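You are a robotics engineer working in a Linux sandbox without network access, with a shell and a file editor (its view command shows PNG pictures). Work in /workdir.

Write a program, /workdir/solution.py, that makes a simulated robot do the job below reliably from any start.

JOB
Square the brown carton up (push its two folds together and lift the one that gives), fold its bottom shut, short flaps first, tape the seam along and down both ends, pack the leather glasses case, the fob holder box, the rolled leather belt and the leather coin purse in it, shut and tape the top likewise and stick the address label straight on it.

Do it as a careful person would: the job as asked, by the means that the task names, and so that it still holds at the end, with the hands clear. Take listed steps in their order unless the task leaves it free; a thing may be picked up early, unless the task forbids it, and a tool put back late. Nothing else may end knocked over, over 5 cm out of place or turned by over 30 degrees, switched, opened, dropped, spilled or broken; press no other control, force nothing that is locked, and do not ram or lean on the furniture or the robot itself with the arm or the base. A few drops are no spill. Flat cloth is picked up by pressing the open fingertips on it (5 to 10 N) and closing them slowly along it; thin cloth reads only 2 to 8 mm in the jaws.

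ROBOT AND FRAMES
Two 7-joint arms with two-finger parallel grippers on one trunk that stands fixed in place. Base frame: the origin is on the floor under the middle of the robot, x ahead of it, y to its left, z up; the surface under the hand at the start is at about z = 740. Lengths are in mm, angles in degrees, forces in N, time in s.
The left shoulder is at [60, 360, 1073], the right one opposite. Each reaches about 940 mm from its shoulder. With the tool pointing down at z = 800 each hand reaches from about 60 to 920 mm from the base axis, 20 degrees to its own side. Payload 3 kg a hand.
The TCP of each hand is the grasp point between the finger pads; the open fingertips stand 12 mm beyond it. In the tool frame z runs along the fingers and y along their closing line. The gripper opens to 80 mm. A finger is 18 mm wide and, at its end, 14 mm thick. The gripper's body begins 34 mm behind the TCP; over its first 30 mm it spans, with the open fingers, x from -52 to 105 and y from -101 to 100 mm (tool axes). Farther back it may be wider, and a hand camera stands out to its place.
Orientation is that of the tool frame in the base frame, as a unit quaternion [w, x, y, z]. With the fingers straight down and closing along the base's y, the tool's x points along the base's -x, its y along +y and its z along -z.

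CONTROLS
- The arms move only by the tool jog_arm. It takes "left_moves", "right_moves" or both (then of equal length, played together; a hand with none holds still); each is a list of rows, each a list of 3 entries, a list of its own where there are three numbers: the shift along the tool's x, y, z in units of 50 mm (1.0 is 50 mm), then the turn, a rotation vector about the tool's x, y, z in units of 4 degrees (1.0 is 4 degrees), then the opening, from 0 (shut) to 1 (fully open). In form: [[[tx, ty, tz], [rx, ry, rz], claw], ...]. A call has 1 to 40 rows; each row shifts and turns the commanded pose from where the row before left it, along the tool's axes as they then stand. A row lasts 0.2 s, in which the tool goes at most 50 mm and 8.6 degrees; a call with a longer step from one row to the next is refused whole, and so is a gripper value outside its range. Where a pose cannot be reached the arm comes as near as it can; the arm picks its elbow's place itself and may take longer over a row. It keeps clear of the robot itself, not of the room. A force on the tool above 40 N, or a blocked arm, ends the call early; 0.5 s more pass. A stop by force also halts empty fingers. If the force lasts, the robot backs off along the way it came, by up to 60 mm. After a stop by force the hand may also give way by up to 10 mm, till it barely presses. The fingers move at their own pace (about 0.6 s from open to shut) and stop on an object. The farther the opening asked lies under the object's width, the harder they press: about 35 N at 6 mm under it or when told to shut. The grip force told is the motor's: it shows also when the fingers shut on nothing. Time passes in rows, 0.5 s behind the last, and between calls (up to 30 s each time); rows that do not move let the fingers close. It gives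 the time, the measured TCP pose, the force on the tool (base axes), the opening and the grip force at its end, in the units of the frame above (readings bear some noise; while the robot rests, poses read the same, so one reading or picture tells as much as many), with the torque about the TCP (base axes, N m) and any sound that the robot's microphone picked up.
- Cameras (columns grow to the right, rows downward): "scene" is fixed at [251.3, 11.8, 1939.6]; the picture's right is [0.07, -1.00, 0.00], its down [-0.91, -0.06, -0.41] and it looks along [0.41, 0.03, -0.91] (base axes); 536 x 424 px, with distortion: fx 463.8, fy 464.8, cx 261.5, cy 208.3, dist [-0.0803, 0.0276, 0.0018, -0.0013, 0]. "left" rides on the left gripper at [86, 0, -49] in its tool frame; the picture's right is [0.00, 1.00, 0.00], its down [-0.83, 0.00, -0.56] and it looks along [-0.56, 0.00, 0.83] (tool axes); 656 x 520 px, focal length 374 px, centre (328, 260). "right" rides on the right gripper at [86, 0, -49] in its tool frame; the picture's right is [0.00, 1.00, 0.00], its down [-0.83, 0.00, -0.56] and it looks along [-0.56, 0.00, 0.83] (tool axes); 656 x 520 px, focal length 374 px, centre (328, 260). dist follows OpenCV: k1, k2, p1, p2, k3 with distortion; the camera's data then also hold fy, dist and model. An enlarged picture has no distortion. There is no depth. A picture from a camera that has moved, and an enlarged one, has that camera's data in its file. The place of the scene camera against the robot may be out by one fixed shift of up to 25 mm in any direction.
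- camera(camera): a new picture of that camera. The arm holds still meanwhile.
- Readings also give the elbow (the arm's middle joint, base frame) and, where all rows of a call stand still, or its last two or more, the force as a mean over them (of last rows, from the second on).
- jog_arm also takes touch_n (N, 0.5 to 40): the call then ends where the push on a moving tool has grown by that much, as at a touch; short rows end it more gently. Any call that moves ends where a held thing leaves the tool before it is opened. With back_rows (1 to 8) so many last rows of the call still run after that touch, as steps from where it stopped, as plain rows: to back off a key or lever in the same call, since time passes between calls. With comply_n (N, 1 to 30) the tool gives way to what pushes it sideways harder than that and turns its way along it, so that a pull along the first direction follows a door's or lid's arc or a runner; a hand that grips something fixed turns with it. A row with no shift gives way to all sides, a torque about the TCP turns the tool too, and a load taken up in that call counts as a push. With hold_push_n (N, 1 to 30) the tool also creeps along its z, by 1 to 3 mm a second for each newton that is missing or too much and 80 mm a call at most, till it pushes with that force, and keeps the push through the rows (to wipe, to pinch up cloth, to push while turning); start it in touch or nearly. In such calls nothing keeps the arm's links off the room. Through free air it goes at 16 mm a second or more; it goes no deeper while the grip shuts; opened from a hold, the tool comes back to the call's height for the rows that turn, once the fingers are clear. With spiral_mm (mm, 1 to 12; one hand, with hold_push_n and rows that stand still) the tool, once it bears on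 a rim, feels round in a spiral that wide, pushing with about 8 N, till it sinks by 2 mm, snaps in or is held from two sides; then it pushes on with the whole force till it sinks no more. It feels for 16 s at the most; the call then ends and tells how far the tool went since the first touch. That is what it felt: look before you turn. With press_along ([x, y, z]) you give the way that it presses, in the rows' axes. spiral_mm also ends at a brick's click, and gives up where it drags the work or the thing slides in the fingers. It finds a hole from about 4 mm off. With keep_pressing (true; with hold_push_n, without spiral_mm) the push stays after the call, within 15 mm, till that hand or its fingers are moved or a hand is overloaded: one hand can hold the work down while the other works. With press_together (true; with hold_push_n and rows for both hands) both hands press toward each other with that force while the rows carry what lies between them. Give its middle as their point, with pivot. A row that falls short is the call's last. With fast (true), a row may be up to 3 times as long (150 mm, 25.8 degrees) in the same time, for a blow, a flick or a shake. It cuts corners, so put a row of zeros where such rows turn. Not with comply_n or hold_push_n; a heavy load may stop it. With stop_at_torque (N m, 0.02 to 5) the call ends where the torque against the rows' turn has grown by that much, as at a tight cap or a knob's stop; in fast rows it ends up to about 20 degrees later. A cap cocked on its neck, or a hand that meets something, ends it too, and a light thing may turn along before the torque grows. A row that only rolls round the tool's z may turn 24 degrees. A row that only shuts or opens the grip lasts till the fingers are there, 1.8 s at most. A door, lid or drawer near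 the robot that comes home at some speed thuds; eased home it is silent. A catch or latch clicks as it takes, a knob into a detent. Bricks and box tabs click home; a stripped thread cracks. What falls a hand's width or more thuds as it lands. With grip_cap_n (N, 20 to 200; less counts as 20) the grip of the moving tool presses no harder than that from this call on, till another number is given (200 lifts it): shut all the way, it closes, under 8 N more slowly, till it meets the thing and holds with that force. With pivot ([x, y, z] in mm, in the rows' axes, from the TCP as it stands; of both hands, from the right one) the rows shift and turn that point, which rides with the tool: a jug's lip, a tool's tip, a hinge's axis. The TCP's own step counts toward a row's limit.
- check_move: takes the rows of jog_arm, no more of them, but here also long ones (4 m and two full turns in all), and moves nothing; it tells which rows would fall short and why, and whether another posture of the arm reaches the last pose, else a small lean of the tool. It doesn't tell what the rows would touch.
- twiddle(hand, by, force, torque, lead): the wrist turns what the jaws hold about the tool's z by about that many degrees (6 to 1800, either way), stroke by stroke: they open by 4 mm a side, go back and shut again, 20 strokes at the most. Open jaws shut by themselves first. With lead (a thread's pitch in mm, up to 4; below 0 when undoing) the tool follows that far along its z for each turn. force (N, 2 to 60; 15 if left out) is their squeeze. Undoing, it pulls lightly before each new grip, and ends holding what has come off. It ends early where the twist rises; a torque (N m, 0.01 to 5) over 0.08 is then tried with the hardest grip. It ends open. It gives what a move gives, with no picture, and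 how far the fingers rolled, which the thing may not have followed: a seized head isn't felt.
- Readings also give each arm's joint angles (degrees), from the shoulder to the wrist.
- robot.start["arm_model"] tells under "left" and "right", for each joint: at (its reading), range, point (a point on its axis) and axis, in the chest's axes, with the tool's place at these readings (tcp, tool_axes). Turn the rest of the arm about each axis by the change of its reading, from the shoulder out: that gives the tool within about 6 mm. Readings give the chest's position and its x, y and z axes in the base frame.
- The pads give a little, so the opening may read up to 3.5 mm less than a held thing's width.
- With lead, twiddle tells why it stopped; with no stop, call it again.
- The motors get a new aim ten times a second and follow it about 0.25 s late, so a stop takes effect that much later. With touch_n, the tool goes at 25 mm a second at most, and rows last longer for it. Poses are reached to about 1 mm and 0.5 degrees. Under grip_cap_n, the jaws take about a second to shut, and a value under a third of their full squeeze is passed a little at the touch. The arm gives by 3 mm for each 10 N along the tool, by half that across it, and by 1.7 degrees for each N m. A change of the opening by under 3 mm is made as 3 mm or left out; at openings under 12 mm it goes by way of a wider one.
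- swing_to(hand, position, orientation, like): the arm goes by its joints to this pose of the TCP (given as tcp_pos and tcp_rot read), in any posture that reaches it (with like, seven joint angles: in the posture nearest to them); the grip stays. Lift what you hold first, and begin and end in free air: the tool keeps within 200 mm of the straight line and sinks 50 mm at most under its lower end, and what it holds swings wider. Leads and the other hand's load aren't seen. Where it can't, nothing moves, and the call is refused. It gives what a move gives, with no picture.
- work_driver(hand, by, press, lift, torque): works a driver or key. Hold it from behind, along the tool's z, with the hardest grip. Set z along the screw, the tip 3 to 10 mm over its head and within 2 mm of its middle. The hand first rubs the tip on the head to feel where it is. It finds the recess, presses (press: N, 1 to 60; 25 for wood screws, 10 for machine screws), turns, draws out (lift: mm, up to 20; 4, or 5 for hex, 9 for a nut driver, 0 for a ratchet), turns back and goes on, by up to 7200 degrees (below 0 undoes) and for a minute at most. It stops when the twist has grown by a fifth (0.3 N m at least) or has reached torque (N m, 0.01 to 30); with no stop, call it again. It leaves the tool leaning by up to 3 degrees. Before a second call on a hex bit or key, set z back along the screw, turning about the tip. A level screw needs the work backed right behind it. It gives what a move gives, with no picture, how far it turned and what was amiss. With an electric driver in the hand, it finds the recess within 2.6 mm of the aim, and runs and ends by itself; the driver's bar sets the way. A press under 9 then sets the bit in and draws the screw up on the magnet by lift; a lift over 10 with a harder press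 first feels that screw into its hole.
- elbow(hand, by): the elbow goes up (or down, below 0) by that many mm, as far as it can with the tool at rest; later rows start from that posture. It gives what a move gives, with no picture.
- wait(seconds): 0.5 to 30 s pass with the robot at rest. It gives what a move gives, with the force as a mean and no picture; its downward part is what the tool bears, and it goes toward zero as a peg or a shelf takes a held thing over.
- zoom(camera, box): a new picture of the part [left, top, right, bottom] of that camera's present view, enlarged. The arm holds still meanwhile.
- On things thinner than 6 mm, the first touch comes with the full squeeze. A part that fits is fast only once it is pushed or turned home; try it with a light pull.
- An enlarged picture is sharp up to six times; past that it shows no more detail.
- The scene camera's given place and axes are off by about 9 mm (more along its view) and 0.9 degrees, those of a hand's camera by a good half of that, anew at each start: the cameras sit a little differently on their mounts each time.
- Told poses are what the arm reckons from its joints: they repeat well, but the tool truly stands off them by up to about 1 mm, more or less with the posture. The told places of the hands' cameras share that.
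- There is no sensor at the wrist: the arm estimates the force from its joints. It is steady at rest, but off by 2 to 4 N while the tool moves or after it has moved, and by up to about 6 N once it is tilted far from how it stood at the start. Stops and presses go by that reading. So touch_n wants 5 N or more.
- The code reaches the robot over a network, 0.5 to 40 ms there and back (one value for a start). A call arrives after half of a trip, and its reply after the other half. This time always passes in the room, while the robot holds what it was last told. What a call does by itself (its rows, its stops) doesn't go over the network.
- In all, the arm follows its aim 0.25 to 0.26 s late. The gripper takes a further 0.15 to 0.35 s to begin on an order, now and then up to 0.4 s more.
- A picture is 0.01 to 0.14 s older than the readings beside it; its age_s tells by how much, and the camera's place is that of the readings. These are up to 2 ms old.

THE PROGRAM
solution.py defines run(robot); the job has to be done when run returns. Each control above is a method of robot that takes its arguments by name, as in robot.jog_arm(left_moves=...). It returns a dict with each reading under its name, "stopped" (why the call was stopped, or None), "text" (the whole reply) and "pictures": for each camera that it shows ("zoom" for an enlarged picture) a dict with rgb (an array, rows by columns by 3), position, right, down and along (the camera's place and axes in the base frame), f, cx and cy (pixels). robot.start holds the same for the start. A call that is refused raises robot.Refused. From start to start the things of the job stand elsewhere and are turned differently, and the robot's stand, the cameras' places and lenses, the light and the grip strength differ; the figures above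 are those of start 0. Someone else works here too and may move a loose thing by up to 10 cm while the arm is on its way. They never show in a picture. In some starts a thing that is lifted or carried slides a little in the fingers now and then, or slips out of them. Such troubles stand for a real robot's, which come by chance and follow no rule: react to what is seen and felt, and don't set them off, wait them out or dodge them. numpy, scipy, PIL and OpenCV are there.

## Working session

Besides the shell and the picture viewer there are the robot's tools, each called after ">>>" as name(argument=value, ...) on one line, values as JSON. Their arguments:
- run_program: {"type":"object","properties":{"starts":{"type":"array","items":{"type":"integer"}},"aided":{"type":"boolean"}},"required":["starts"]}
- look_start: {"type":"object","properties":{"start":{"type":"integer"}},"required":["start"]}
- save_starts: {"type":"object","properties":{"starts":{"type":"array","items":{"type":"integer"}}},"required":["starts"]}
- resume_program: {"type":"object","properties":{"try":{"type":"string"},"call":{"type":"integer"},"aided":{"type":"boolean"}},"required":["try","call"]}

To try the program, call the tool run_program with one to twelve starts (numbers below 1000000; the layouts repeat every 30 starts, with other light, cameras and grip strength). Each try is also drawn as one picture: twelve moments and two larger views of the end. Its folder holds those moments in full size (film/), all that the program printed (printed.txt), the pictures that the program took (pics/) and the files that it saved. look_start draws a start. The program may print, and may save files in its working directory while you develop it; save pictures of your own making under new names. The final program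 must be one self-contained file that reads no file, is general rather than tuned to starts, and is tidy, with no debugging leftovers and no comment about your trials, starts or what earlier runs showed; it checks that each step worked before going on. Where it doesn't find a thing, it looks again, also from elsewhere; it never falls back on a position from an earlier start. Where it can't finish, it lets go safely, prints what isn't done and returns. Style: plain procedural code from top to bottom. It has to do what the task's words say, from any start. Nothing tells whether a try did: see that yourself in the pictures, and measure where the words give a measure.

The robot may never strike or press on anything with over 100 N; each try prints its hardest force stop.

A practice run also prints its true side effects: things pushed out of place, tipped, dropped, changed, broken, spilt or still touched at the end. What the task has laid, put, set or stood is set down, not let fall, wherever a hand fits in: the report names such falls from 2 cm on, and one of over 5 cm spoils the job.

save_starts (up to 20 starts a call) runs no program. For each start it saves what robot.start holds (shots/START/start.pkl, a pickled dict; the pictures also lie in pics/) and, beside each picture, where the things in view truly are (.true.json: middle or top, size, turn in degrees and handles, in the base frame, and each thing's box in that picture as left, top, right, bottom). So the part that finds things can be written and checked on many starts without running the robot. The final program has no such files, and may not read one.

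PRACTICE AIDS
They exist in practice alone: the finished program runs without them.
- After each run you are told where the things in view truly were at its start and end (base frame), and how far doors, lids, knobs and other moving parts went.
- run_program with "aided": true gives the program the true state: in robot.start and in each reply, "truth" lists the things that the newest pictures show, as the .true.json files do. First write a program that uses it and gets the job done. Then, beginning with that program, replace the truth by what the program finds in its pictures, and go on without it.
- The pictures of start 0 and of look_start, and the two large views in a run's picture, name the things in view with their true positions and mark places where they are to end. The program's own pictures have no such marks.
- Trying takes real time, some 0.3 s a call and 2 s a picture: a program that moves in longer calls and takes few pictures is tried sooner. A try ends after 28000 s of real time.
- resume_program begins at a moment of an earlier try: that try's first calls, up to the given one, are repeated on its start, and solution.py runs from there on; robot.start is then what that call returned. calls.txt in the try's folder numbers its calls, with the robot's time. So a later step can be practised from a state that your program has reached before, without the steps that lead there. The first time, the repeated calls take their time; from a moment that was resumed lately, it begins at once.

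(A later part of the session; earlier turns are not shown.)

```bash
cd /workdir; cat src/4_vision.py src/6b_tape.py
```

```text
# ---------------------------------------------------------------- finding things

def cover(picture, shape):
    """The pixels that a shape covers."""
    mask = np.zeros(picture.rgb.shape[:2], np.uint8)
    for solid in shape:
        pixels = np.clip(project(picture, solid), -4000, 4000)
        cv2.fillConvexPoly(mask, cv2.convexHull(np.int32(pixels * 16)), 1, shift=4)
    return mask


def tints(picture):
    """Each pixel's redness, blueness and lightness (log ratios) against the green table's."""
    logs = np.log(cv2.GaussianBlur(picture.rgb.astype(np.float32), (0, 0), 1.0) + 4)
    red, blue, light = logs[..., 0] - logs[..., 1], logs[..., 2] - logs[..., 1], logs[..., 1]
    green = (red + blue < -0.2) & (red < 0.02) & (blue < 0) & (light > 3.6)
    if green.mean() > 0.1 or picture.camera not in bot.green:
        bot.green[picture.camera] = [np.median(layer[green]) for layer in (red, blue, light)]
    return [layer - table for layer, table in zip((red, blue, light), bot.green[picture.camera])]


def evidence(picture, colour, hidden=()):
    """How much each pixel speaks for (up to 1) or against (down to -1) a colour; 0 where it is hidden."""
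    red, blue, light = tints(picture)
    if colour == 'brown':
        grey = np.clip((red - 0.08) / 0.06, 0, 1)
        score = np.clip((red - blue - 0.31) / 0.12, 0.6 * grey - 1, 1)
        score[(red > 0.8) | (red + blue < -0.15)] = -0.4
    elif colour == 'not green':
        score = (np.maximum(red, blue) - 0.17) / 0.08
    elif colour == 'red':
        score = np.minimum(red - 0.7, red + blue - 0.45) / 0.12
    elif colour == 'red or orange':
        score = (red - 0.7) / 0.12
    elif colour == 'blue':
        score = np.minimum(blue - red - 0.05, blue - 0.15) / 0.1
    elif colour == 'dark brown':
        score = np.minimum(np.minimum(red + blue - 0.34, 0.75 - red), red - blue + 0.1) / 0.06
    elif colour == 'white':
        score = np.minimum(light - 0.1, 2 * (0.35 - red + blue)) / 0.15
    else:
        tan = cv2.GaussianBlur(red + 0.35 * blue, (0, 0), 1.5)
        board = cover(picture, shape_at(BOARD, *BOARD.at)) > cover(picture, standing(UPRIGHT, *CARTON.at))
        wood = board & (red - blue > 0.35) & (red < 0.6)
        tan -= np.median(tan[wood]) if wood.sum() > 5000 else 0.26
        score = np.minimum(np.minimum(tan - 0.032, 0.13 - tan) / 0.02, (light + 0.25) / 0.1)
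    return np.float32(np.clip(score, -1, 1) * (1 - cover(picture, [*picture.hands, *hidden])))


def agreement(views, shape):
    """The evidence inside a shape's outlines, less that just outside them; near 2 for a perfect match."""
    inside, outside = [], []
    for picture, score in views:
        mask = cover(picture, shape)
        reach = int(max(6, 5 * picture.f / max(80, np.linalg.norm(shape[0].mean(0) - picture.place))))
        rim = cv2.dilate(mask, np.ones((2 * reach + 1,) * 2)) - mask
        core = cv2.erode(mask, np.ones((2 * reach + 1,) * 2))
        inside.append(score[(mask > core) & (score != 0)])
        outside.append(score[(rim > 0) & (score != 0)])
    inside, outside = np.concatenate(inside), np.concatenate(outside)
    return inside.mean() - outside.mean() if min(len(inside), len(outside)) > 200 else 0.0


def mismatch(views, shape):
    """The evidence against a shape, summed over the pixels that it covers."""
    masks = [cover(picture, shape) for picture, _ in views]
    return -sum(cv2.mean(score, mask)[0] * cv2.countNonZero(mask) for (_, score), mask in zip(views, masks))


def refine(views, model, values, steps):
    """Adjust the values that have a step, till the model's shape covers the most evidence."""
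    values, steps = vec(*values), vec(*steps)
    free = np.eye(len(values))[steps > 0] * steps

    def cost(change):
        return mismatch(views, model(*(values + change @ free)))

    best = np.zeros(len(free))
    for size in 1, -0.4, 0.15:
        simplex = best + np.vstack([0 * best, size * np.eye(len(best))])
        best = minimize(cost, best, method='Nelder-Mead', options={
            'initial_simplex': simplex, 'xatol': 0.02, 'fatol': 1e9, 'maxfev': 80 * len(best)}).x
    return values + best @ free


def search(views, model, level, yaws, region):
    """The place and yaw in a region (x from, to, y from, to) at which a model's plan fits best."""
    cell, reach = 3.0, 75
    xs, ys = (np.arange(low, high + cell, cell) for low, high in (region[:2], region[2:]))
    grid = np.stack(np.meshgrid(xs[0] + cell * np.arange(-reach, len(xs) + reach),
                                ys[0] + cell * np.arange(-reach, len(ys) + reach), [level]), -1)[:, :, 0]
    plan = sum(cv2.remap(cv2.blur(score, (3, 3)), np.float32(project(picture, grid)), None, cv2.INTER_LINEAR)
               for picture, score in views)
    best = -np.inf, None
    for yaw in yaws:
        mask = np.zeros((2 * reach + 1,) * 2, np.uint8)
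        for solid in model(0, 0, yaw):
            cv2.fillConvexPoly(mask, cv2.convexHull(np.int32(np.round(solid[:, :2] / cell) + reach)), 1)
        rim = cv2.dilate(mask, np.ones((7, 7))) - mask
        scores = cv2.matchTemplate(plan, np.float32(mask / mask.sum() - 0.6 * rim / rim.sum()), cv2.TM_CCORR)
        _, top, _, (i, j) = cv2.minMaxLoc(scores)
        if top > best[0]:
            best = top, (xs[i], ys[j], yaw)
    return best[1]


def locate(item, pictures, region, hidden=()):
    """A thing's place and yaw from pictures, and how well its shape agrees with them."""
    views = [(picture, evidence(picture, item.colour, hidden)) for picture in pictures]

    def model(x, y, yaw):
        return shape_at(item, x, y, yaw)

    rough = search(views, model, item.level + item.top, range(-90, item.period - 90, 10), region)
    x, y, yaw = refine(views, model, rough, (5, 5, 5 * (item.period > 10)))
    return vec(x, y, wrap(yaw, item.period)), agreement(views, model(x, y, yaw))


def see(item, pictures, region, hidden=()):
    """Take up a thing's place, if the pictures show it in a region. Tells whether they do."""
    at, quality = locate(item, pictures, region, hidden)
    seen = quality > item.least and region[0] < at[0] < region[1] and region[2] < at[1] < region[3]
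    if seen:
        item.at = at
    return seen


def around(point, reach):
    return point[0] - reach, point[0] + reach, point[1] - reach, point[1] + reach


def survey():
    """Set the cameras right, and find the order board, the tape gun and the label."""
    pictures = calibrate_cameras()
    for item, hand, place in ((BOARD, LEFT, vec(730, 340, TABLE)), (GUN, RIGHT, vec(730, -290, TABLE)),
                              (LABEL, RIGHT, vec(770, -440, LABEL_TOP))):
        views = [picture for picture in pictures if picture.camera == hand]
        for yaw in 0, -60, 40:
            if see(item, views, around(place, 190)):
                break
            go(hand, look_pose(place, SIDE[hand] * yaw, 420), rest=1)
            views = [take(hand)]
        else:
            raise Failed(f'the {item.name} was not found')


# ---------------------------------------------------------------- taping

GUN_GRIP = vec(-38, -18, 0), tool(vec(sin(25), 0, -cos(25)), -Y)    # the hand's pose in the gun's frame
GUN_POSTURE = [10, 10, 1, 115, 0, 50, -170]
GUN_PLACES = 500, 1000, -480, 60
GUN_CLEARING = vec(700, -245, 0)    # where the hand has room between the carton and the label
TAIL = 138                          # from the gun's middle to where its handle's end is gripped


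def on_gun(at, back=0):
    """The hand's pose on the gun where it lies, or so far back along the fingers."""
    rotation = turn(Z, at[2])
    place = vec(at[0], at[1], GUN_LEVEL) + rotation @ (GUN_GRIP[0] - back * GUN_GRIP[1][:, 2])
    return place, rotation @ GUN_GRIP[1]


def with_roller(point, seam, lean):
    """The hand's pose that has the gun's roller at a point, its handle leaning toward the robot."""
    ahead, side = -Z * cos(lean) + seam * sin(lean), Z * sin(lean) + seam * cos(lean)
    axes = np.column_stack([ahead, side, np.cross(ahead, side)])
    return point + axes @ (GUN_GRIP[0] - ROLLER), axes @ GUN_GRIP[1]


def held_hub():
    """The pixels of the held gun's red hub in the hand's camera; they change if the gun slides."""
    picture, (place, rotation) = take(RIGHT), pose(RIGHT)
    hub = cover(picture, [(GUN.shape[0] - GUN_GRIP[0]) @ GUN_GRIP[1] @ rotation.T + place])
    red, green, blue = cv2.GaussianBlur(picture.rgb, (0, 0), 2).transpose(2, 0, 1).astype(int)
    return (red - green > 3 * abs(green - blue)) & (cv2.dilate(hub, np.ones((101, 101))) > 0)


def gun_slid(hub):
    return (held_hub() != hub).sum() > 7000


def find_gun():
    """Look for the gun at its place, and then wherever it may have fallen. Gives the shape in which it is seen."""
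    looks = [(vec(*place), turn(Y, -ahead) @ GUN_GRIP[1], 0.7) for *place, ahead in
             ((565, -260, 1025, 0), (770, -230, 1060, 15), (750, -60, 1090, 15), (530, -200, 1090, 0))]
    withdraw()
    ready(LEFT)
    swing(RIGHT, looks[0], GUN_POSTURE)
    for look in looks:
        go(RIGHT, look, rest=1)
        pictures, carton = [take(RIGHT)], standing(CARTON.level, *CARTON.at)
        fits = [(*locate(lie, pictures, GUN_PLACES, carton), lie) for lie in (GUN, GUN_ON_BACK, GUN_ON_EDGE)]
        at, quality, lie = max(fits, key=lambda fit: fit[1])
        pixels = project(pictures[0], np.vstack(shape_at(lie, *at))) - pictures[0].centre
        if quality > 1.1 and (abs(pixels) < pictures[0].centre).all():
            lie.at = at
            return lie
    raise Failed('the tape gun was not found')


def hand_fits(goal):
    """Whether the right hand at a pose is well within reach, and clear of the carton and the label."""
    return not (goal[0][0] > 830 or meets(goal, CARTON.at, LONG + 40, WIDE + 40, CLEAR)
                or meets(goal, LABEL.at, 120, 82, LABEL_TOP + 4))


def on_tail(lie):
    """The hand's pose, fingers down, on the end of the lying gun's handle."""
    place = vec(*lie.at[:2], GUN_LEVEL) + turn(Z, lie.at[2]) @ vec(-TAIL, -18 if lie is GUN else 18, 0)
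    return place, down(wrap(lie.at[2] - 90, 180) + 90)


def lay_gun_right(lie):
    """Lift the gun by its handle's end till it hangs, and lay it down at its place with the right side up."""
    place, rotation = on_tail(lie)
    ahead, face = heading(lie.at[2]), 1 if lie is GUN else -1
    goal, upright = on_tail(SimpleNamespace(at=GUN.home))[0], turn(Z, GUN.home[2] - bearing(face * ahead)) @ rotation
    length = TAIL + ROLLER[0]

    def raised(start, way, axes, slope, lean, lift=0):
        """The gun slopes from the hand to its roller, which stays where it lies flat."""
        return (start + length * (1 - cos(slope)) * way + (length * sin(slope) + lift) * Z,
                turn(np.cross(Z, way), lean) @ axes)

    turn_to(RIGHT, (place + 240 * Z, rotation, 0.7))
    go(RIGHT, (place + 50 * Z, rotation), step=25)
    if not go(RIGHT, (place, rotation), step=6, touch_n=15):
        raise Failed('the hand met something on its way to the tape gun')
    close_on(RIGHT, GUN, grip_cap_n=20)
    go(RIGHT, [raised(place, ahead, rotation, slope, 0) for slope in (15, 30, 45, 60)]
       + [raised(place, ahead, rotation, 60, 0, 110)], step=15)
    way = heading(GUN.home[2])
    goal = goal - 36 * heading(GUN.home[2] + 90)
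    turn_to(RIGHT, raised(goal, way, upright, 65, 0, 100))
    go(RIGHT, [raised(goal, way, upright, 65, -45, 100), raised(goal, way, upright, 65, -45, 40)], step=15, sweep=4)
    go(RIGHT, [raised(goal, way, upright, slope, -0.7 * slope) for slope in (60, 45, 30, 15, 0)], step=10)
    grip(RIGHT, 0.7, grip_cap_n=200)
    go(RIGHT, shifted(RIGHT, 150 * Z), step=25)


def tip_gun_over(hub):
    """Take the gun that stands on its edge by the roll, and tip it onto its side near its place."""
    yaw = wrap(GUN_ON_EDGE.at[2] - 90, 180) + 90
    place, tipped = hub + 36 * Z, down(yaw - GUN_ON_EDGE.at[2])
    goal = vec(GUN.home[0] + HUB[0], -215, TABLE + 84), turn(X, 45) @ tipped
    turn_to(RIGHT, (place + 140 * Z, down(yaw), 1))
    if not go(RIGHT, (place, down(yaw)), step=6, touch_n=15):
        raise Failed('the hand met something on its way to the tape gun')
    close_on(RIGHT, GUN_ON_EDGE)
    go(RIGHT, [shifted(RIGHT, 60 * Z), (vec(760, min(place[1], -150), 1100), down(yaw))], step=20)
    turn_to(RIGHT, (goal[0] + 280 * Z, tipped))
    go(RIGHT, (goal[0] + 90 * Z, goal[1]), step=20, sweep=4)
    go(RIGHT, goal, step=5, touch_n=10)
    grip(RIGHT, 1)
    bot.held[RIGHT] = GUN
    go(RIGHT, [shifted(RIGHT, -50 * goal[1][:, 2]), (goal[0] + 180 * Z - 40 * Y, tipped)], step=10)


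def ready_gun():
    """Find the gun, and see to it that it lies flat, the right way round and with room for the hand."""
    for _ in range(7):
        lie = find_gun()
        straight = lie is GUN and abs(GUN.at[2]) < 30
        hub = shape_at(lie, *lie.at)[0].mean(0)
        if lie is GUN_ON_EDGE:
            tip_gun_over(hub)
        elif not hand_fits(on_gun(GUN.at) if straight else on_tail(lie)):
            nudge(RIGHT, lie, hub, hub + (GUN_CLEARING - lie.at) / 2)
        elif straight:
            return
        else:
            lay_gun_right(lie)
    raise Failed('the tape gun could not be brought to hand')


def pick_gun():
    """Follow the gun while the hand comes down, and lift it by its handle. Gives its hub's pixels."""
    for back in 130, 80, 80, 80:
        aimed = GUN.at
        go(RIGHT, on_gun(aimed, back), rest=1)
        if not see(GUN, [take(RIGHT)], around(aimed, 120)):
            raise Failed('the tape gun was lost from sight')
        if back == 80 and (abs(GUN.at - aimed) < 4).all():
            break
    go(RIGHT, on_gun(GUN.at, 45), step=25)
    if not go(RIGHT, on_gun(GUN.at), step=6, touch_n=15):
        raise Failed('the hand met something on its way to the tape gun')
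    close_on(RIGHT, GUN)
    hub = held_hub()
    go(RIGHT, [shifted(RIGHT, 25 * Z), shifted(RIGHT, 60 * Z - 25 * X)], step=10)
    go(RIGHT, shifted(RIGHT, 170 * Z), step=20)
    return hub


def put_gun_back():
    """Lay the gun down where it was first taken from; fetch it there if it has slipped out elsewhere."""
    if not holds(RIGHT):
        ready_gun()
        if (abs(GUN.at - GUN.home) > (20, 20, 12)).any():
            pick_gun()
    else:
        swing(RIGHT, with_roller(vec(600, -270, 980), X, 0), [0, 7, 0, 108, 65, 88, -117])
    if holds(RIGHT):
        place, rotation = on_gun(GUN.home)
        go(RIGHT, [(place + 220 * Z - 25 * X, rotation), (place + 70 * Z - 25 * X, rotation)], step=30)
        go(RIGHT, (place + 45 * Z, rotation), step=12)
        go(RIGHT, (place - 10 * Z, rotation), step=4, touch_n=10)
        grip(RIGHT, 0.6)
        go(RIGHT, on_gun(GUN.home, 120), step=25)
        GUN.at = GUN.home
    bot.held[RIGHT] = None


def lay_tape(hub):
    """Roll tape up the far wall, along the seam and down the near wall, and cut it there.

    The left hand holds the flaps down, first across the seam ahead of the roller and then beside it."""
    middle, seam, left = carton_axes()
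    top, wall = CARTON.level + LID, LONG / 2 + CARD
    rest, handle = np.clip(long_flaps().min() - 3, 15, 75), opening(RIGHT)
    steep = np.interp(bot.reading['right_gripper_force'], [22, 27], [62, 53])     # a weak grip needs a short lever

    def roller(along, up, lean=0):
        return with_roller(middle + along * seam + (top + up) * Z, seam, lean)

    def across(up, claw, aside=0):
        point = middle - 70 * seam + aside * left + (top + up) * Z
        return (*by_tip(point, turn(left, -12) @ tool(-Z, left), x=9), claw)

    def edge(fold):
        return WIDE / 2 + CARD * cos(fold) - FLAP * sin(fold)

    def closing(fold):
        """The fingers follow the flaps' edges inward as they press them down."""
        half = np.clip(edge(fold) - max(edge(rest) - 40, -5), 8, 40)
        return across((FLAP - max(0, half - edge(fold)) / sin(fold)) * cos(fold) + 2 * sin(fold) - 3, half / 40)

    def beside(up, aside=0):
        point = middle - 10 * seam + (62 + aside) * left + (top + up) * Z
        return (*by_tip(point, tool(-Z * cos(33) - left * sin(33), seam), x=9), 1)

    go(RIGHT, with_roller(vec(740, -190, top + 30), seam, 10))
    go(LEFT, [across(120, 1), across(FLAP * cos(rest) + 12, 1)])
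    go(LEFT, [closing(fold) for fold in np.linspace(rest, 85, 12)] + [across(-9, 0.2)], step=4, rest=1)
    if not 1 < lag(LEFT)[2] < 14:
        raise Failed('the flaps were not felt shut')
    go(RIGHT, [roller(wall + 25, 20, 10), roller(wall + 20, -46)], rest=1)
    if gun_slid(hub):
        raise Failed('the tape gun slid in the fingers')
    for gap in 0, -4, -8:
        if hears('rip', RIGHT, roller(wall + gap, -46), step=3, rest=2):
            break
    else:
        raise Failed('the tape did not catch on the far wall')
    go(RIGHT, [roller(wall + along, up) for along, up in
               ((gap, -12), (3, 3), (0, 14), (-7, 11), (-12, 8), (-45, 8))], step=4)
    go(LEFT, [across(40, 0.2), across(70, 1, 200), beside(60, 120), beside(20)], step=30)
    go(LEFT, beside(-9), step=6, rest=1)
    go(RIGHT, [roller(-20, 8, 25), roller(-96, 8, 40)], step=6, sweep=3)
    go(RIGHT, [roller(-wall - gap, up, lean) for gap, up, lean in
               ((10, 8, 43), (24, 4, 46), (20, -6, steep - 3), (8, -7, steep), (-2, -9, steep), (-5, -16, steep))],
       step=3, sweep=1.5, rest=1)
    sag = 5 + 6 * max(0, opening(RIGHT) - handle)       # the gun yields by prying the fingers open
    go(RIGHT, roller(-wall + 5, sag - 46, steep), step=3, rest=1)
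    cutting = (3, -38, 48), (7, -41, 40), (45, -44, 40), (80, -44, 25), (120, -44, 5)
    if not hears('snap', RIGHT, [roller(-wall - gap, up, lean) for gap, up, lean in cutting], step=8, sweep=2.5):
        raise Failed('the tape was not cut')
    go(RIGHT, roller(-wall - 90, 40, 5), step=25)
    go(LEFT, [beside(40), beside(120, 200)], step=30)


def taped(depth):
    """Look whether tape covers the seam, and each end wall down to a depth."""
    middle, seam, left = carton_axes()
    top, end = middle + (CARTON.level + LID) * Z, (LONG / 2 + CARD) * seam

    def contrast(picture, spot):
        red, blue, _ = tints(picture)
        strip = np.float32(project(picture, spot + np.outer([-15, -10, 10, 15, -46, -38, 38, 46], left)))
        orange = cv2.remap(red - blue, strip[None], None, cv2.INTER_LINEAR)[0]
        return np.median(orange[:4]) - np.median(orange[4:])

    withdraw()
    swing(RIGHT, (vec(680, -240, 1050), down(180)), GUN_POSTURE)
    go(RIGHT, look_pose(top + end - 30 * Z, 180, 230), rest=1)
    far = take(RIGHT)
    go(RIGHT, (vec(660, -260, CLEAR), down(180)))
    ready(LEFT)
    go(LEFT, look_pose(top - end - 10 * Z, 0, 270, 15), rest=1)
    near = take(LEFT)
    found = [max(contrast(far, top + along * seam), contrast(near, top + along * seam)) for along in range(-90, 91, 20)]
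    found += [contrast(picture, top + side * end - spot * Z)
              for picture, side in ((far, 1), (near, -1)) for spot in (14, 32, depth)]
    return min(found) > 0.2


def tape_end():
    """Tape the upper end shut, and once more where the tape falls short."""
    for depth in 52, 52, 52, 32, 32:
        if long_flaps().min() > 80 and taped(depth):
            return
        if not (abs(CARTON.at[:3] - WORKPLACE) < (20, 20, 7)).all():
            shift_carton(WORKPLACE)
            find_standing(*WORKPLACE, *CARTON.at[3:])
        ready_gun()
        lay_tape(pick_gun())
        put_gun_back()
        find_standing(*CARTON.at[:4], 90, 90, 90, 90)
    raise Failed('the tape did not go on')
```

```bash
cd /workdir; cat src/7_pack.py src/8_label.py src/9_job.py; cat dev/x7.py; cat dev/gun.sh; cat tmp/gv.py; nproc
```

```text
# ---------------------------------------------------------------- packing

GRIP_DEPTH = 14             # how far the fingertips reach down an item's sides
FLOOR = TABLE + 2 * CARD    # inside the carton
CARRY = 945                 # the TCP's height at which a held item clears the spread flaps
ON_FLAP = TABLE + 113       # where an item rests that has fallen on a spread flap
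CLEARING = 790, 175         # free table between the board and the carton's far end


def over_item(item, height):
    """The hand's pose with its fingertips at a height over an item's top, closing across its width."""
    yaw = -90 if item.period < 180 else wrap(item.at[2] + 70, 180) - 70
    return by_tip(vec(*item.at[:2], item.level + item.height + height), down(yaw))


def see_item(item, region):
    """Take a picture, and place an item on the flap, the board or the table. Gives the shape that was seen, if any."""
    pictures, carton = [take(LEFT)], standing(UPRIGHT, *CARTON.at)
    if item.level == ON_FLAP:
        return item if see(item, pictures, region) else None
    if not see(item, pictures, region, carton):
        return BOX_ON_SIDE if item is FOB_BOX and see(BOX_ON_SIDE, pictures, region, carton) else None
    on_board = abs((item.at - BOARD.at) @ turn(Z, BOARD.at[2]))[:2] < (145, 100)
    level, item.level = item.level, BOARD_TOP if on_board.all() else TABLE
    return item if level == item.level or see(item, pictures, region, carton) else None


def find_item(item):
    """Look for an item on the board, and then wherever it may have been moved or have fallen."""
    x, y = CARTON.at[:2]
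    for target, yaw, distance in (((*BOARD.at[:2], BOARD_TOP), 0, 350), ((x + 20, y + 100, ON_FLAP), -90, 170),
                                  ((720, 170, TABLE), -70, 320), ((740, 450, TABLE), 20, 350)):
        item.level = target[2]
        turn_to(LEFT, (*look_pose(vec(*target), yaw, max(distance, 270)), 1))
        if seen := see_item(item, around(target, 0.6 * distance)):
            return seen
    raise Failed(f'the {item.name} was not found')


def pick_item(item):
    """Find an item, follow it while the hand comes down, and lift it. Gives False where it had to be moved first."""
    seen = find_item(item)
    for height in 90, 20, 20, 20:
        if seen is BOX_ON_SIDE:
            nudge(LEFT, seen, seen.at, seen.at + 50 * heading(wrap(seen.at[2] + 135, 180) - 45))
            return False
        if item.level < ON_FLAP and meets(over_item(item, 0), CARTON.at, LONG + 14, WIDE + 124, CLEAR):
            nudge(LEFT, item, item.at, CLEARING)
            return False
        aimed = item.at
        turn_to(LEFT, over_item(item, height))
        if not (seen := see_item(item, around(aimed, 110))):
            raise Failed(f'the {item.name} was lost from sight')
        if seen is item and height == 20 and np.linalg.norm((item.at - aimed)[:2]) < 4:
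            break
    go(LEFT, over_item(item, -GRIP_DEPTH - 12 * (item.level == ON_FLAP)), step=6, touch_n=10)
    close_on(LEFT, item, grip_cap_n=22)
    go(LEFT, shifted(LEFT, 50 * Z), step=10, rest=1)
    return True


def release_item(item):
    grip(LEFT, (item.width + 9) / 80, grip_cap_n=200)
    bot.held[LEFT] = None
    back_off(LEFT, (CARRY - bot.aim[LEFT][0][2]) * Z)


def put_item_back(item):
    """Set the held item down on the free table."""
    item.at, item.level = vec(*CLEARING, 0), TABLE
    turn_to(LEFT, (vec(*CLEARING, CARRY), down()))
    go(LEFT, over_item(item, 40))
    go(LEFT, over_item(item, -GRIP_DEPTH - 4), step=5, touch_n=8)
    release_item(item)


def packed(item, below):
    """Look down from over the carton whether an item lies in it, on a layer so thick or on its floor."""
    (x, y), picture = CARTON.at[:2], take(LEFT)
    for layer in below, 0:
        item.level = FLOOR + layer
        if see(item, [picture], (x - 80, x + 80, y - 50, y + 50)):
            return True
    return False


def pack(item, along, below):
    """Put an item into the carton, so far along the seam and on a layer so thick, as far down as the hand fits."""
    middle, seam, left = carton_axes()
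    lowest = max(FLOOR + below + item.height - GRIP_DEPTH + TIP, 805)

    def at(height):
        """The hand's camera has room only toward the carton's middle."""
        return middle + along * seam + height * Z, down(CARTON.at[2] - 180 * (along < 0))

    ready(RIGHT)
    ready(LEFT)
    if item.home is not None:       # it has been taken before, and may have slipped out over the carton
        turn_to(LEFT, at(CARRY + 50))
        if packed(item, below):
            return
    if not any(pick_item(item) for _ in range(4)):
        raise Failed(f'the {item.name} could not be brought into reach')
    (x, y, z), rotation = bot.aim[LEFT]
    lane = vec(max(x, 745), y, z), vec(*CLEARING, max(z, 855))      # around the other items
    go(LEFT, [(place, rotation) for place in lane], step=30)
    turn_to(LEFT, (vec(*CLEARING, CARRY), at(CARRY)[1]))
    go(LEFT, [(at(CARRY)[0] + aside * left, at(CARRY)[1]) for aside in (190, 0)], rest=1)      # between the short flaps
    go(LEFT, at(lowest), step=5, touch_n=15)
    if pose(LEFT)[0][2] > lowest + 18:
        raise Failed(f'the {item.name} met something on its way down')
    release_item(item)
    if not packed(item, below):
        raise Failed(f'the {item.name} was not seen in the carton')


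# ---------------------------------------------------------------- labelling

FEEDER_PLACES = 600, 950, -580, -280
LABEL_ASIDE = 28            # from the seam to the label's middle


def at_tab(tip, along, at):
    """The hand's pose at the tab of a label that runs along a direction and was found at a place and yaw.

    The pads slope by 45 degrees. Between them the fingers are skewed, so that a turned feeder
    leaves the arm clear of the wall."""
    return by_tip(tip, tool(along - Z, along + Z) @ turn(Y, -0.4 * at[2]))


def on_label(at, back=0, up=0):
    """The hand's pose on the label's free tab, its pads in a plane through the peel bar."""
    along = heading(at[2])
    return at_tab(vec(*at[:2], LABEL_TOP + 10 + up) - 33 * along - (6 + back) * unit(along - Z), along, at)


def peel_label():
    """Pinch the label's tab and draw the label off its feeder."""
    ready(LEFT)
    ready(RIGHT)
    for yaw in 0, -35, 35:
        go(RIGHT, look_pose(vec(770, -420, LABEL_TOP), yaw, 300), rest=1)
        if see(LABEL, [take(RIGHT)], FEEDER_PLACES):
            break
    else:
        raise Failed('the label was not found')
    swing(RIGHT, on_label(LABEL.at, 100, 90), [50, 60, -60, 110, 125, 35, -5])      # the elbow away from the wall
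    for back in 100, 45, 45, 45:
        aimed = LABEL.at
        go(RIGHT, (*on_label(aimed, back), 0.7), step=25, rest=1)
        if not see(LABEL, [take(RIGHT)], FEEDER_PLACES):
            raise Failed('the label was lost from sight')
        if back == 45 and (abs(LABEL.at - aimed) < 2.5).all():
            break
    if not go(RIGHT, on_label(LABEL.at), step=5, touch_n=8):
        raise Failed('the hand touched the feeder')
    with suppress(Failed):          # the label is still stuck fast, and may jolt the closing fingers
        grip(RIGHT, 0, grip_cap_n=20)
    close_on(RIGHT, LABEL, grip_cap_n=200)
    go(RIGHT, on_label(LABEL.at, 60), step=4)
    go(RIGHT, on_label(LABEL.at, 120, 60), step=15, rest=1)
    if see(LABEL, [take(RIGHT)], around(LABEL.at, 30)):
        bot.held[RIGHT] = None
        raise Failed('the label stayed on its feeder')


def stick_label():
    """Lay the label down from its far end, hold it while the fingers leave it, and press it on all over."""
    middle, seam, left = carton_axes()
    spot = middle + LABEL_ASIDE * left + (UPRIGHT + LID) * Z

    def laying(along, up, claw=0):
        return (*at_tab(spot + (along + 14.5) * seam + (up - 8.5) * Z, seam, LABEL.home), claw)

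    def pressing(along, up, aside=0):
        rotation = turn(left, 15) @ tool(-Z, -left)
        return (*by_tip(spot + along * seam + aside * left + up * Z, rotation, x=9), 0.35)

    swing(RIGHT, laying(-30, 210), [10, 14, 22, 116, -72, 28, -175])
    go(RIGHT, laying(-10, 120), step=20, rest=2)
    go(RIGHT, [laying(along, up) for along, up in ((-10, 97), (-15, 87), (-30, 72), (-42, 52), (-50, 30))],
       step=4, rest=1)
    swing(LEFT, pressing(45, 200, 200), GUN_POSTURE)
    go(LEFT, [pressing(70, 60, 80), pressing(52, 14)], step=25)
    go(LEFT, pressing(48, -7), step=5, rest=1)
    grip(RIGHT, 0.3)
    bot.held[RIGHT] = None
    go(RIGHT, [laying(-70, 30, 0.3), laying(-90, 40, 0.3), laying(-110, 60, 0.3)], step=4)
    go(RIGHT, [shifted(RIGHT, 20 * Z - 90 * left), (spot - 80 * seam + 170 * Z - 280 * left, down(180))])
    for along in 23, 0, -23, -46:
        go(LEFT, [pressing(along + 23, 12), pressing(along, 20), pressing(along, -6)], step=8, rest=1)
    go(LEFT, pressing(-46, 60), step=20)
    find_standing()
    if not labelled():
        raise Failed('the label does not lie straight on the carton')


def labelled():
    """Look whether the label lies on the carton's top, along the seam."""
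    ready(LEFT)
    LABEL.level = UPRIGHT + LID
    for yaw in 0, -50:
        go(LEFT, look_pose(vec(*CARTON.at[:2], LABEL.level), yaw, 260, -10), rest=1)
        if see(LABEL, [take(LEFT)], around(CARTON.at, 70)):
            return abs(LABEL.at[2] - CARTON.at[2]) < 4
    return False


# ---------------------------------------------------------------- the job

TRIES = 8
STEPS = [
    ('look over the table', survey),
    ('open the carton and stand it on end', erect_carton),
    ('square the carton up', square_carton),
    ('fold the bottom shut', shut_end),
    ('tape the bottom', tape_end),
    ('turn the carton over', turn_over),
    ('pack the glasses case', pack, CASE, -7, 0),
    ('pack the fob holder box', pack, FOB_BOX, -45, CASE.height),
    ('pack the belt', pack, BELT, 38, CASE.height),
    ('pack the coin purse', pack, PURSE, 42, CASE.height + BELT.height),
    ('fold the top shut', shut_end),
    ('tape the top', tape_end),
    ('peel the label', peel_label),
    ('stick the label on', stick_label),
]


def clear_hands():
    """After a mishap, draw the hands back and lay down the item or the gun that they took."""
    retreat()
    if holds(LEFT):
        put_item_back(bot.held[LEFT])
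    if bot.held[RIGHT] is GUN:
        put_gun_back()


def persist(name, step, *arguments):
    """Do a step; after a mishap, clear the hands, see how the carton stands and do it again. Tells whether it is done."""
    for attempt in range(TRIES):
        try:
            if attempt:
                clear_hands()
                if CARTON.at is not None:
                    find_standing()
            step(*arguments)
            return True
        except Failed as trouble:
            print(f'While trying to {name}: {trouble}')
    return False


def run(robot):
    bot.robot, bot.reading = robot, robot.start
    for hand in SIDE:
        bot.aim[hand], bot.claw[hand], bot.held[hand], bot.fix[hand] = pose(hand), 1, None, np.zeros(6)
    undone = list(STEPS)
    while undone and persist(*undone[0]):
        undone.pop(0)
    with suppress(Failed):
        clear_hands()
        withdraw()
    print('Not done: ' + '; '.join(name for name, *_ in undone) if undone else 'The carton is packed, taped and labelled.')
# drop the gun on its way to the carton and recover; tmp/arg: run call fractions...
_find_gun = find_gun
def find_gun():
    lie = _find_gun(); t = D.truth.get('red tape gun', {}); D.k = getattr(D, 'k', 0) + 1
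    log('G', D.n, [n for n in ('GUN', 'GUN_ON_BACK', 'GUN_ON_EDGE') if globals()[n] is lie], lie.at, vec(*D.qs[-3:]), 'true', t.get('centre'), t.get('yaw'), t.get('tilt'))
    if D.show: Image.fromarray(pickle.load(open('p_%03d.pkl' % D.n, 'rb'))['pic']['rgb']).save('s_g%02d.png' % D.k)
    return lie
TRIES = 2
def main():
    a = open('/workdir/tmp/arg').read().split(); restore(a[0], int(a[1])); D.show = False
    go(RIGHT, shifted(RIGHT, 20 * Z)); ready(RIGHT); go(RIGHT, look_pose(vec(770, -420, LABEL_TOP), 0, 300), rest=1); see(LABEL, [take(RIGHT)], FEEDER_PLACES)
    for f in map(float, a[2:]):
        ready_gun(); pick_gun(); D.show = True
        (p, R), (q, S) = bot.aim[RIGHT], with_roller(vec(740, -190, CARTON.level + LID + 30), X, 10)
        go(RIGHT, (p + f * (q - p), R @ turn(turn_between(R, S), f))); grip(RIGHT, 0.6); command('wait', seconds=1); log('G ---- drop', f)
        persist('recover', lambda: (clear_hands(), find_standing())); D.show = False
        t = D.truth['red tape gun']; log('G end', t['centre'], t['yaw'], t['tilt'], 'home', GUN.home)
    peek('gz', rad=400)
rm -f /workdir/tmp/m.png; python3 /workdir/dev/show.py -t 50 -g '^G|FAIL|RETRY|real|elbow|  q |tip_gun|lay_gun|nudge' -c 6 -s 0.38 'g*' | cut -c1-130; date
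import pickle,glob,sys
sys.path.insert(0,'tmp'); from mont import mont
from PIL import Image
exec(''.join(open(f).read() for f in sorted(glob.glob('src/[0-9]*.py'))))
np.set_printoptions(precision=1,suppress=True)
fs=[]
for arg in sys.argv[1:]:
    r,n=arg.split(':'); d=glob.glob(f'runs/{r}_*')[0]; p=pickle.load(open(f'{d}/p_{int(n):03d}.pkl','rb')); pic=SimpleNamespace(**p['pic']); t=p['truth'].get('red tape gun')
    vars(CARTON).update(pickle.load(open('runs/115_start19/state_126.pkl','rb'))['carton']); carton=standing(CARTON.level,*CARTON.at)
    fits=[(*locate(l,[pic],GUN_PLACES,carton),l) for l in (GUN,GUN_ON_BACK,GUN_ON_EDGE)]
    print(arg,t and (t['centre'],t['yaw'],t['tilt']),*['%s q%.2f'%f[:2] for f in fits])
    im=pic.rgb.copy(); at,q,l=max(fits,key=lambda f:f[1])
    cv2.drawContours(im,cv2.findContours(cover(pic,shape_at(l,*at)),cv2.RETR_LIST,cv2.CHAIN_APPROX_NONE)[0],-1,(0,255,255),1)
    o='tmp/q%s_%s.png'%(r,n); Image.fromarray(im).save(o); fs.append(o)
mont(fs,'tmp/m.png',4,0.55)
2
```

```bash
cd /workdir; cp -r src tmp/src_v4; cat src/[0-9]*.py > solution.py; python3 -m py_compile solution.py; wc solution.py; cat dev/show.py
```

```text
 1619  9728 71416 solution.py
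#!/usr/bin/env python3
"""show.py [-r run[_startN]] [-t lines] [-c cols] [-s scale] [-g regex] names... : logs + montage of the last run (all its starts)"""
import sys,glob,os,argparse,re
sys.path.insert(0,'/workdir/tmp'); from mont import mont
a=argparse.ArgumentParser(); a.add_argument('-r'); a.add_argument('-g'); a.add_argument('-c',type=int,default=3); a.add_argument('-s',type=float,default=.7); a.add_argument('-q',action='store_true'); a.add_argument('-t',type=int,default=60); a.add_argument('n',nargs='*'); a=a.parse_args()
r=a.r or max(os.path.basename(p)[:3] for p in glob.glob('/workdir/runs/[0-9]*'))
ds=sorted(glob.glob('/workdir/runs/'+(r if '_' in r else r+'_*'))); fs=[]
for d in ds:
    print('==',os.path.basename(d))
    if not a.q and os.path.exists(d+'/log.txt'):
        L=[re.sub(r' \(the readings.*|; the commanded pose.*','',re.sub(r'(?<=\S) +',' ',l.rstrip()))[:200] for l in open(d+'/log.txt') if not a.g or re.search(a.g,l)]
        print('\n'.join(L[-a.t:]))
    fs+=[f for n in a.n or ['*'] for f in sorted(glob.glob(d+'/s_'+n+'.png'))]
if fs: mont(fs,'/workdir/tmp/m.png',a.c,a.s,labels=[f.split('/')[-2][4:]+' '+os.path.basename(f)[2:-4] for f in fs])
```

>>> run_program(starts=[47,49,52,53,54,55,56,57,58,59])

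```text
start 47: the program ran to its end; ended at 1320 s after 565 calls; force stops 2, the hardest at 40 N; side effects: none; picture: runs/122_start47/film.png
truly, at the start (base frame, mm): brown carton middle [730.0, 102.0, 742.0], turned -107.0 degrees; leather glasses case middle [825.0, 349.0, 761.0], turned -92.0 degrees; brown carton inside top [689.0, 114.0, 813.0], turned -107.0 degrees; fob holder box middle [730.0, 347.0, 763.0], turned -85.0 degrees; rolled leather belt middle [634.0, 395.0, 760.0], turned 121.0 degrees; leather coin purse middle [639.0, 295.0, 757.0], turned -1.0 degrees; address label middle [753.0, -390.0, 815.0], turned -95.0 degrees; brown carton right bottom flap middle [605.0, -38.0, 744.0], turned to -0.0 degrees (shut 90.0, open 0.0); brown carton back bottom flap middle [609.0, -8.0, 751.0], turned to 0.0 degrees (shut 90.0, open 0.0); brown carton back wall middle [690.0, -32.0, 751.0], turned to 178.0 degrees (shut 90.0, open 0.0); brown carton back top flap middle [770.0, -56.0, 751.0], turned to 0.0 degrees (shut 90.0, open 0.0); red tape gun middle [740.0, -250.0, 769.0], turned 0.0 degrees; brown carton front bottom flap middle [649.0, 126.0, 742.0], turned to 0.0 degrees (shut 90.0, open 0.0); brown carton left bottom flap middle [662.0, 154.0, 748.0], turned to 0.0 degrees (shut 90.0, open 0.0); brown carton left wall middle [738.0, 131.0, 748.0], turned to 2.0 degrees (shut 90.0, open 0.0); order board middle [730.0, 347.0, 743.0], turned -89.0 degrees
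truly, at the end (base frame, mm): brown carton middle [648.0, 36.0, 790.0], turned 0.0 degrees; address label middle [667.0, -6.0, 840.0], turned -90.0 degrees; brown carton back top flap middle [655.0, -72.0, 838.0], turned to 90.2 degrees (shut 90.0, open 0.0); brown carton front top flap middle [649.0, 0.0, 838.0], turned to 90.3 degrees (shut 90.0, open 0.0); order board middle [730.0, 347.0, 743.0], turned -89.0 degrees; brown carton left top flap middle [586.0, -34.0, 834.0], turned to 89.9 degrees (shut 90.0, open 0.0); brown carton back wall middle [656.0, -107.0, 790.0], turned to 92.7 degrees (shut 90.0, open 0.0); brown carton right top flap middle [718.0, -37.0, 834.0], turned to 89.9 degrees (shut 90.0, open 0.0); red tape gun middle [702.0, -244.0, 769.0], turned 0.0 degrees; brown carton left wall middle [550.0, -36.0, 790.0], turned to 87.3 degrees (shut 90.0, open 0.0); brown carton right wall middle [754.0, -35.0, 790.0], turned to 87.3 degrees (shut 90.0, open 0.0); label feeder middle [778.0, -392.0, 777.0], turned -95.0 degrees
truly, parts that move: brown carton right bottom flap turns from 90 (shut) to 0 (open) degrees: -0 at the start, -0 to 119.7 on the way, 89.7 at the end; brown carton back bottom flap turns from 90 (shut) to 0 (open) degrees: 0 at the start, -6.7 to 90.3 on the way, 90 at the end; brown carton back wall turns from 90 (shut) to 0 (open) degrees: 178 at the start, 45 to 178 on the way, 92.7 at the end; brown carton back top flap turns from 90 (shut) to 0 (open) degrees: 0 at the start, -112.7 to 90.3 on the way, 90.2 at the end; brown carton front bottom flap turns from 90 (shut) to 0 (open) degrees: 0 at the start, -7.2 to 90.3 on the way, 90 at the end; brown carton left bottom flap turns from 90 (shut) to 0 (open) degrees: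 0 at the start, 0 to 117.3 on the way, 89.7 at the end; brown carton left wall turns from 90 (shut) to 0 (open) degrees: 2 at the start, 2 to 135 on the way, 87.3 at the end; brown carton front top flap turns from 90 (shut) to 0 (open) degrees: 0 at the start, -115.7 to 90.3 on the way, 90.3 at the end
While trying to tape the bottom: stopped in row 12 (right hand): the force on the tool passed its limit at 40 N (the readings are from after the stop); the commanded pose is now the measured one
While trying to tape the bottom: stopped in row 12 (right hand): the force on the tool passed its limit at 40 N (the readings are from after the stop); the commanded pose is now the measured one
While trying to pack the fob holder box: stopped in row 13 (left hand): the held thing left the tool; the commanded pose is now the measured one
The carton is packed, taped and labelled.

start 49: the program ran to its end; ended at 1076 s after 430 calls; force stops 0; side effects: none; picture: runs/122_start49/film.png
truly, at the start (base frame, mm): brown carton middle [728.0, 50.0, 742.0], turned -124.0 degrees; leather glasses case middle [834.0, 346.0, 761.0], turned -93.0 degrees; brown carton inside top [693.0, 73.0, 813.0], turned -124.0 degrees; fob holder box middle [739.0, 346.0, 763.0], turned -86.0 degrees; rolled leather belt middle [643.0, 395.0, 760.0], turned 120.0 degrees; leather coin purse middle [647.0, 295.0, 757.0], turned -2.0 degrees; address label middle [798.0, -409.0, 815.0], turned -80.0 degrees; brown carton right bottom flap middle [567.0, -47.0, 744.0], turned to -0.0 degrees (shut 90.0, open 0.0); brown carton right wall middle [633.0, -92.0, 744.0], turned to 2.0 degrees (shut 90.0, open 0.0); brown carton back bottom flap middle [580.0, -20.0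, 751.0], turned to 0.0 degrees (shut 90.0, open 0.0); brown carton back wall middle [650.0, -66.0, 751.0], turned to 178.0 degrees (shut 90.0, open 0.0); brown carton right top flap middle [699.0, -136.0, 744.0], turned to -0.0 degrees (shut 90.0, open 0.0); brown carton back top flap middle [719.0, -113.0, 751.0], turned to 0.0 degrees (shut 90.0, open 0.0); red tape gun middle [740.0, -249.0, 769.0], turned 0.0 degrees; brown carton front bottom flap middle [658.0, 97.0, 742.0], turned to 0.0 degrees (shut 90.0, open 0.0); brown carton left bottom flap middle [678.0, 119.0, 748.0], turned to 0.0 degrees (shut 90.0, open 0.0)
truly, at the end (base frame, mm): brown carton middle [648.0, 33.0, 790.0], turned 0.0 degrees; address label middle [661.0, -10.0, 840.0], turned -90.0 degrees; brown carton back top flap middle [654.0, -75.0, 838.0], turned to 90.2 degrees (shut 90.0, open 0.0); brown carton front top flap middle [648.0, -3.0, 838.0], turned to 90.3 degrees (shut 90.0, open 0.0); brown carton left top flap middle [585.0, -37.0, 834.0], turned to 89.9 degrees (shut 90.0, open 0.0); order board middle [739.0, 346.0, 743.0], turned -90.0 degrees; brown carton back wall middle [654.0, -111.0, 790.0], turned to 92.7 degrees (shut 90.0, open 0.0); brown carton right top flap middle [717.0, -40.0, 834.0], turned to 89.9 degrees (shut 90.0, open 0.0); red tape gun middle [741.0, -249.0, 769.0], turned 0.0 degrees; brown carton left wall middle [549.0, -39.0, 790.0], turned to 87.3 degrees (shut 90.0, open 0.0); brown carton right wall middle [753.0, -39.0, 790.0], turned to 87.3 degrees (shut 90.0, open 0.0); label feeder middle [824.0, -405.0, 777.0], turned -80.0 degrees
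truly, parts that move: brown carton right bottom flap turns from 90 (shut) to 0 (open) degrees: -0 at the start, -0 to 119.2 on the way, 89.7 at the end; brown carton right wall turns from 90 (shut) to 0 (open) degrees: 2 at the start, 2 to 135 on the way, 87.3 at the end; brown carton back bottom flap turns from 90 (shut) to 0 (open) degrees: 0 at the start, -6.7 to 90.3 on the way, 90 at the end; brown carton back wall turns from 90 (shut) to 0 (open) degrees: 178 at the start, 45 to 178 on the way, 92.7 at the end; brown carton right top flap turns from 90 (shut) to 0 (open) degrees: -0 at the start, -1.5 to 94.6 on the way, 89.9 at the end; brown carton back top flap turns from 90 (shut) to 0 (open) degrees: 0 at the start, -114.6 to 90.3 on the way, 90.2 at the end; brown carton front bottom flap turns from 90 (shut) to 0 (open) degrees: 0 at the start, -6.4 to 90.3 on the way, 90 at the end; brown carton left bottom flap turns from 90 (shut) to 0 (open) degrees: 0 at the start, 0 to 118.7 on the way, 89.7 at the end
The carton is packed, taped and labelled.

start 52: the program ran to its end; ended at 1997 s after 856 calls; force stops 0; side effects: none; picture: runs/122_start52/film.png
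truly, at the start (base frame, mm): brown carton middle [676.0, 97.0, 742.0], turned -91.0 degrees; leather glasses case middle [831.0, 332.0, 761.0], turned -93.0 degrees; brown carton inside top [634.0, 98.0, 813.0], turned -91.0 degrees; fob holder box middle [736.0, 332.0, 763.0], turned -86.0 degrees; rolled leather belt middle [641.0, 383.0, 760.0], turned 120.0 degrees; leather coin purse middle [644.0, 283.0, 757.0], turned -2.0 degrees; address label middle [773.0, -407.0, 815.0], turned -75.0 degrees; red tape gun middle [740.0, -249.0, 769.0], turned 0.0 degrees; brown carton right wall middle [672.0, -74.0, 744.0], turned to 2.0 degrees (shut 90.0, open 0.0); brown carton right bottom flap middle [592.0, -72.0, 744.0], turned to -0.0 degrees (shut 90.0, open 0.0); brown carton back wall middle [673.0, -43.0, 751.0], turned to 178.0 degrees (shut 90.0, open 0.0); brown carton back bottom flap middle [589.0, -41.0, 751.0], turned to 0.0 degrees (shut 90.0, open 0.0); brown carton right top flap middle [752.0, -75.0, 744.0], turned to -0.0 degrees (shut 90.0, open 0.0); brown carton back top flap middle [756.0, -45.0, 751.0], turned to 0.0 degrees (shut 90.0, open 0.0); label feeder middle [798.0, -400.0, 777.0], turned -75.0 degrees; order board middle [736.0, 332.0, 743.0], turned -90.0 degrees
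truly, at the end (base frame, mm): brown carton middle [646.0, 29.0, 790.0], turned 1.0 degrees; address label middle [660.0, -18.0, 840.0], turned -89.0 degrees; brown carton back top flap middle [653.0, -79.0, 838.0], turned to 90.2 degrees (shut 90.0, open 0.0); brown carton front top flap middle [646.0, -7.0, 838.0], turned to 90.3 degrees (shut 90.0, open 0.0); brown carton left top flap middle [584.0, -42.0, 834.0], turned to 89.9 degrees (shut 90.0, open 0.0); order board middle [736.0, 332.0, 743.0], turned -90.0 degrees; brown carton back wall middle [654.0, -115.0, 790.0], turned to 92.7 degrees (shut 90.0, open 0.0); brown carton right top flap middle [716.0, -44.0, 834.0], turned to 89.9 degrees (shut 90.0, open 0.0); red tape gun middle [744.0, -251.0, 769.0], turned 0.0 degrees; brown carton left wall middle [548.0, -44.0, 790.0], turned to 87.3 degrees (shut 90.0, open 0.0); brown carton right wall middle [752.0, -42.0, 790.0], turned to 87.3 degrees (shut 90.0, open 0.0); label feeder middle [798.0, -401.0, 777.0], turned -75.0 degrees
truly, parts that move: brown carton right wall turns from 90 (shut) to 0 (open) degrees: 2 at the start, 2 to 135 on the way, 87.3 at the end; brown carton right bottom flap turns from 90 (shut) to 0 (open) degrees: -0 at the start, -0 to 118 on the way, 89.7 at the end; brown carton back wall turns from 90 (shut) to 0 (open) degrees: 178 at the start, 45 to 178 on the way, 92.7 at the end; brown carton back bottom flap turns from 90 (shut) to 0 (open) degrees: 0 at the start, -6.1 to 90.3 on the way, 90 at the end; brown carton right top flap turns from 90 (shut) to 0 (open) degrees: -0 at the start, -1.5 to 94.7 on the way, 89.9 at the end; brown carton back top flap turns from 90 (shut) to 0 (open) degrees: 0 at the start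, -115.6 to 90.3 on the way, 90.2 at the end; brown carton front bottom flap turns from 90 (shut) to 0 (open) degrees: 0 at the start, -2.2 to 90.3 on the way, 90 at the end; brown carton left bottom flap turns from 90 (shut) to 0 (open) degrees: 0 at the start, 0 to 120.5 on the way, 89.7 at the end
While trying to open the carton and stand it on end: the carton did not open
While trying to tape the bottom: the tape did not go on
The carton is packed, taped and labelled.

start 53: the program ran to its end; ended at 1052 s after 427 calls; force stops 0; side effects: none; picture: runs/122_start53/film.png
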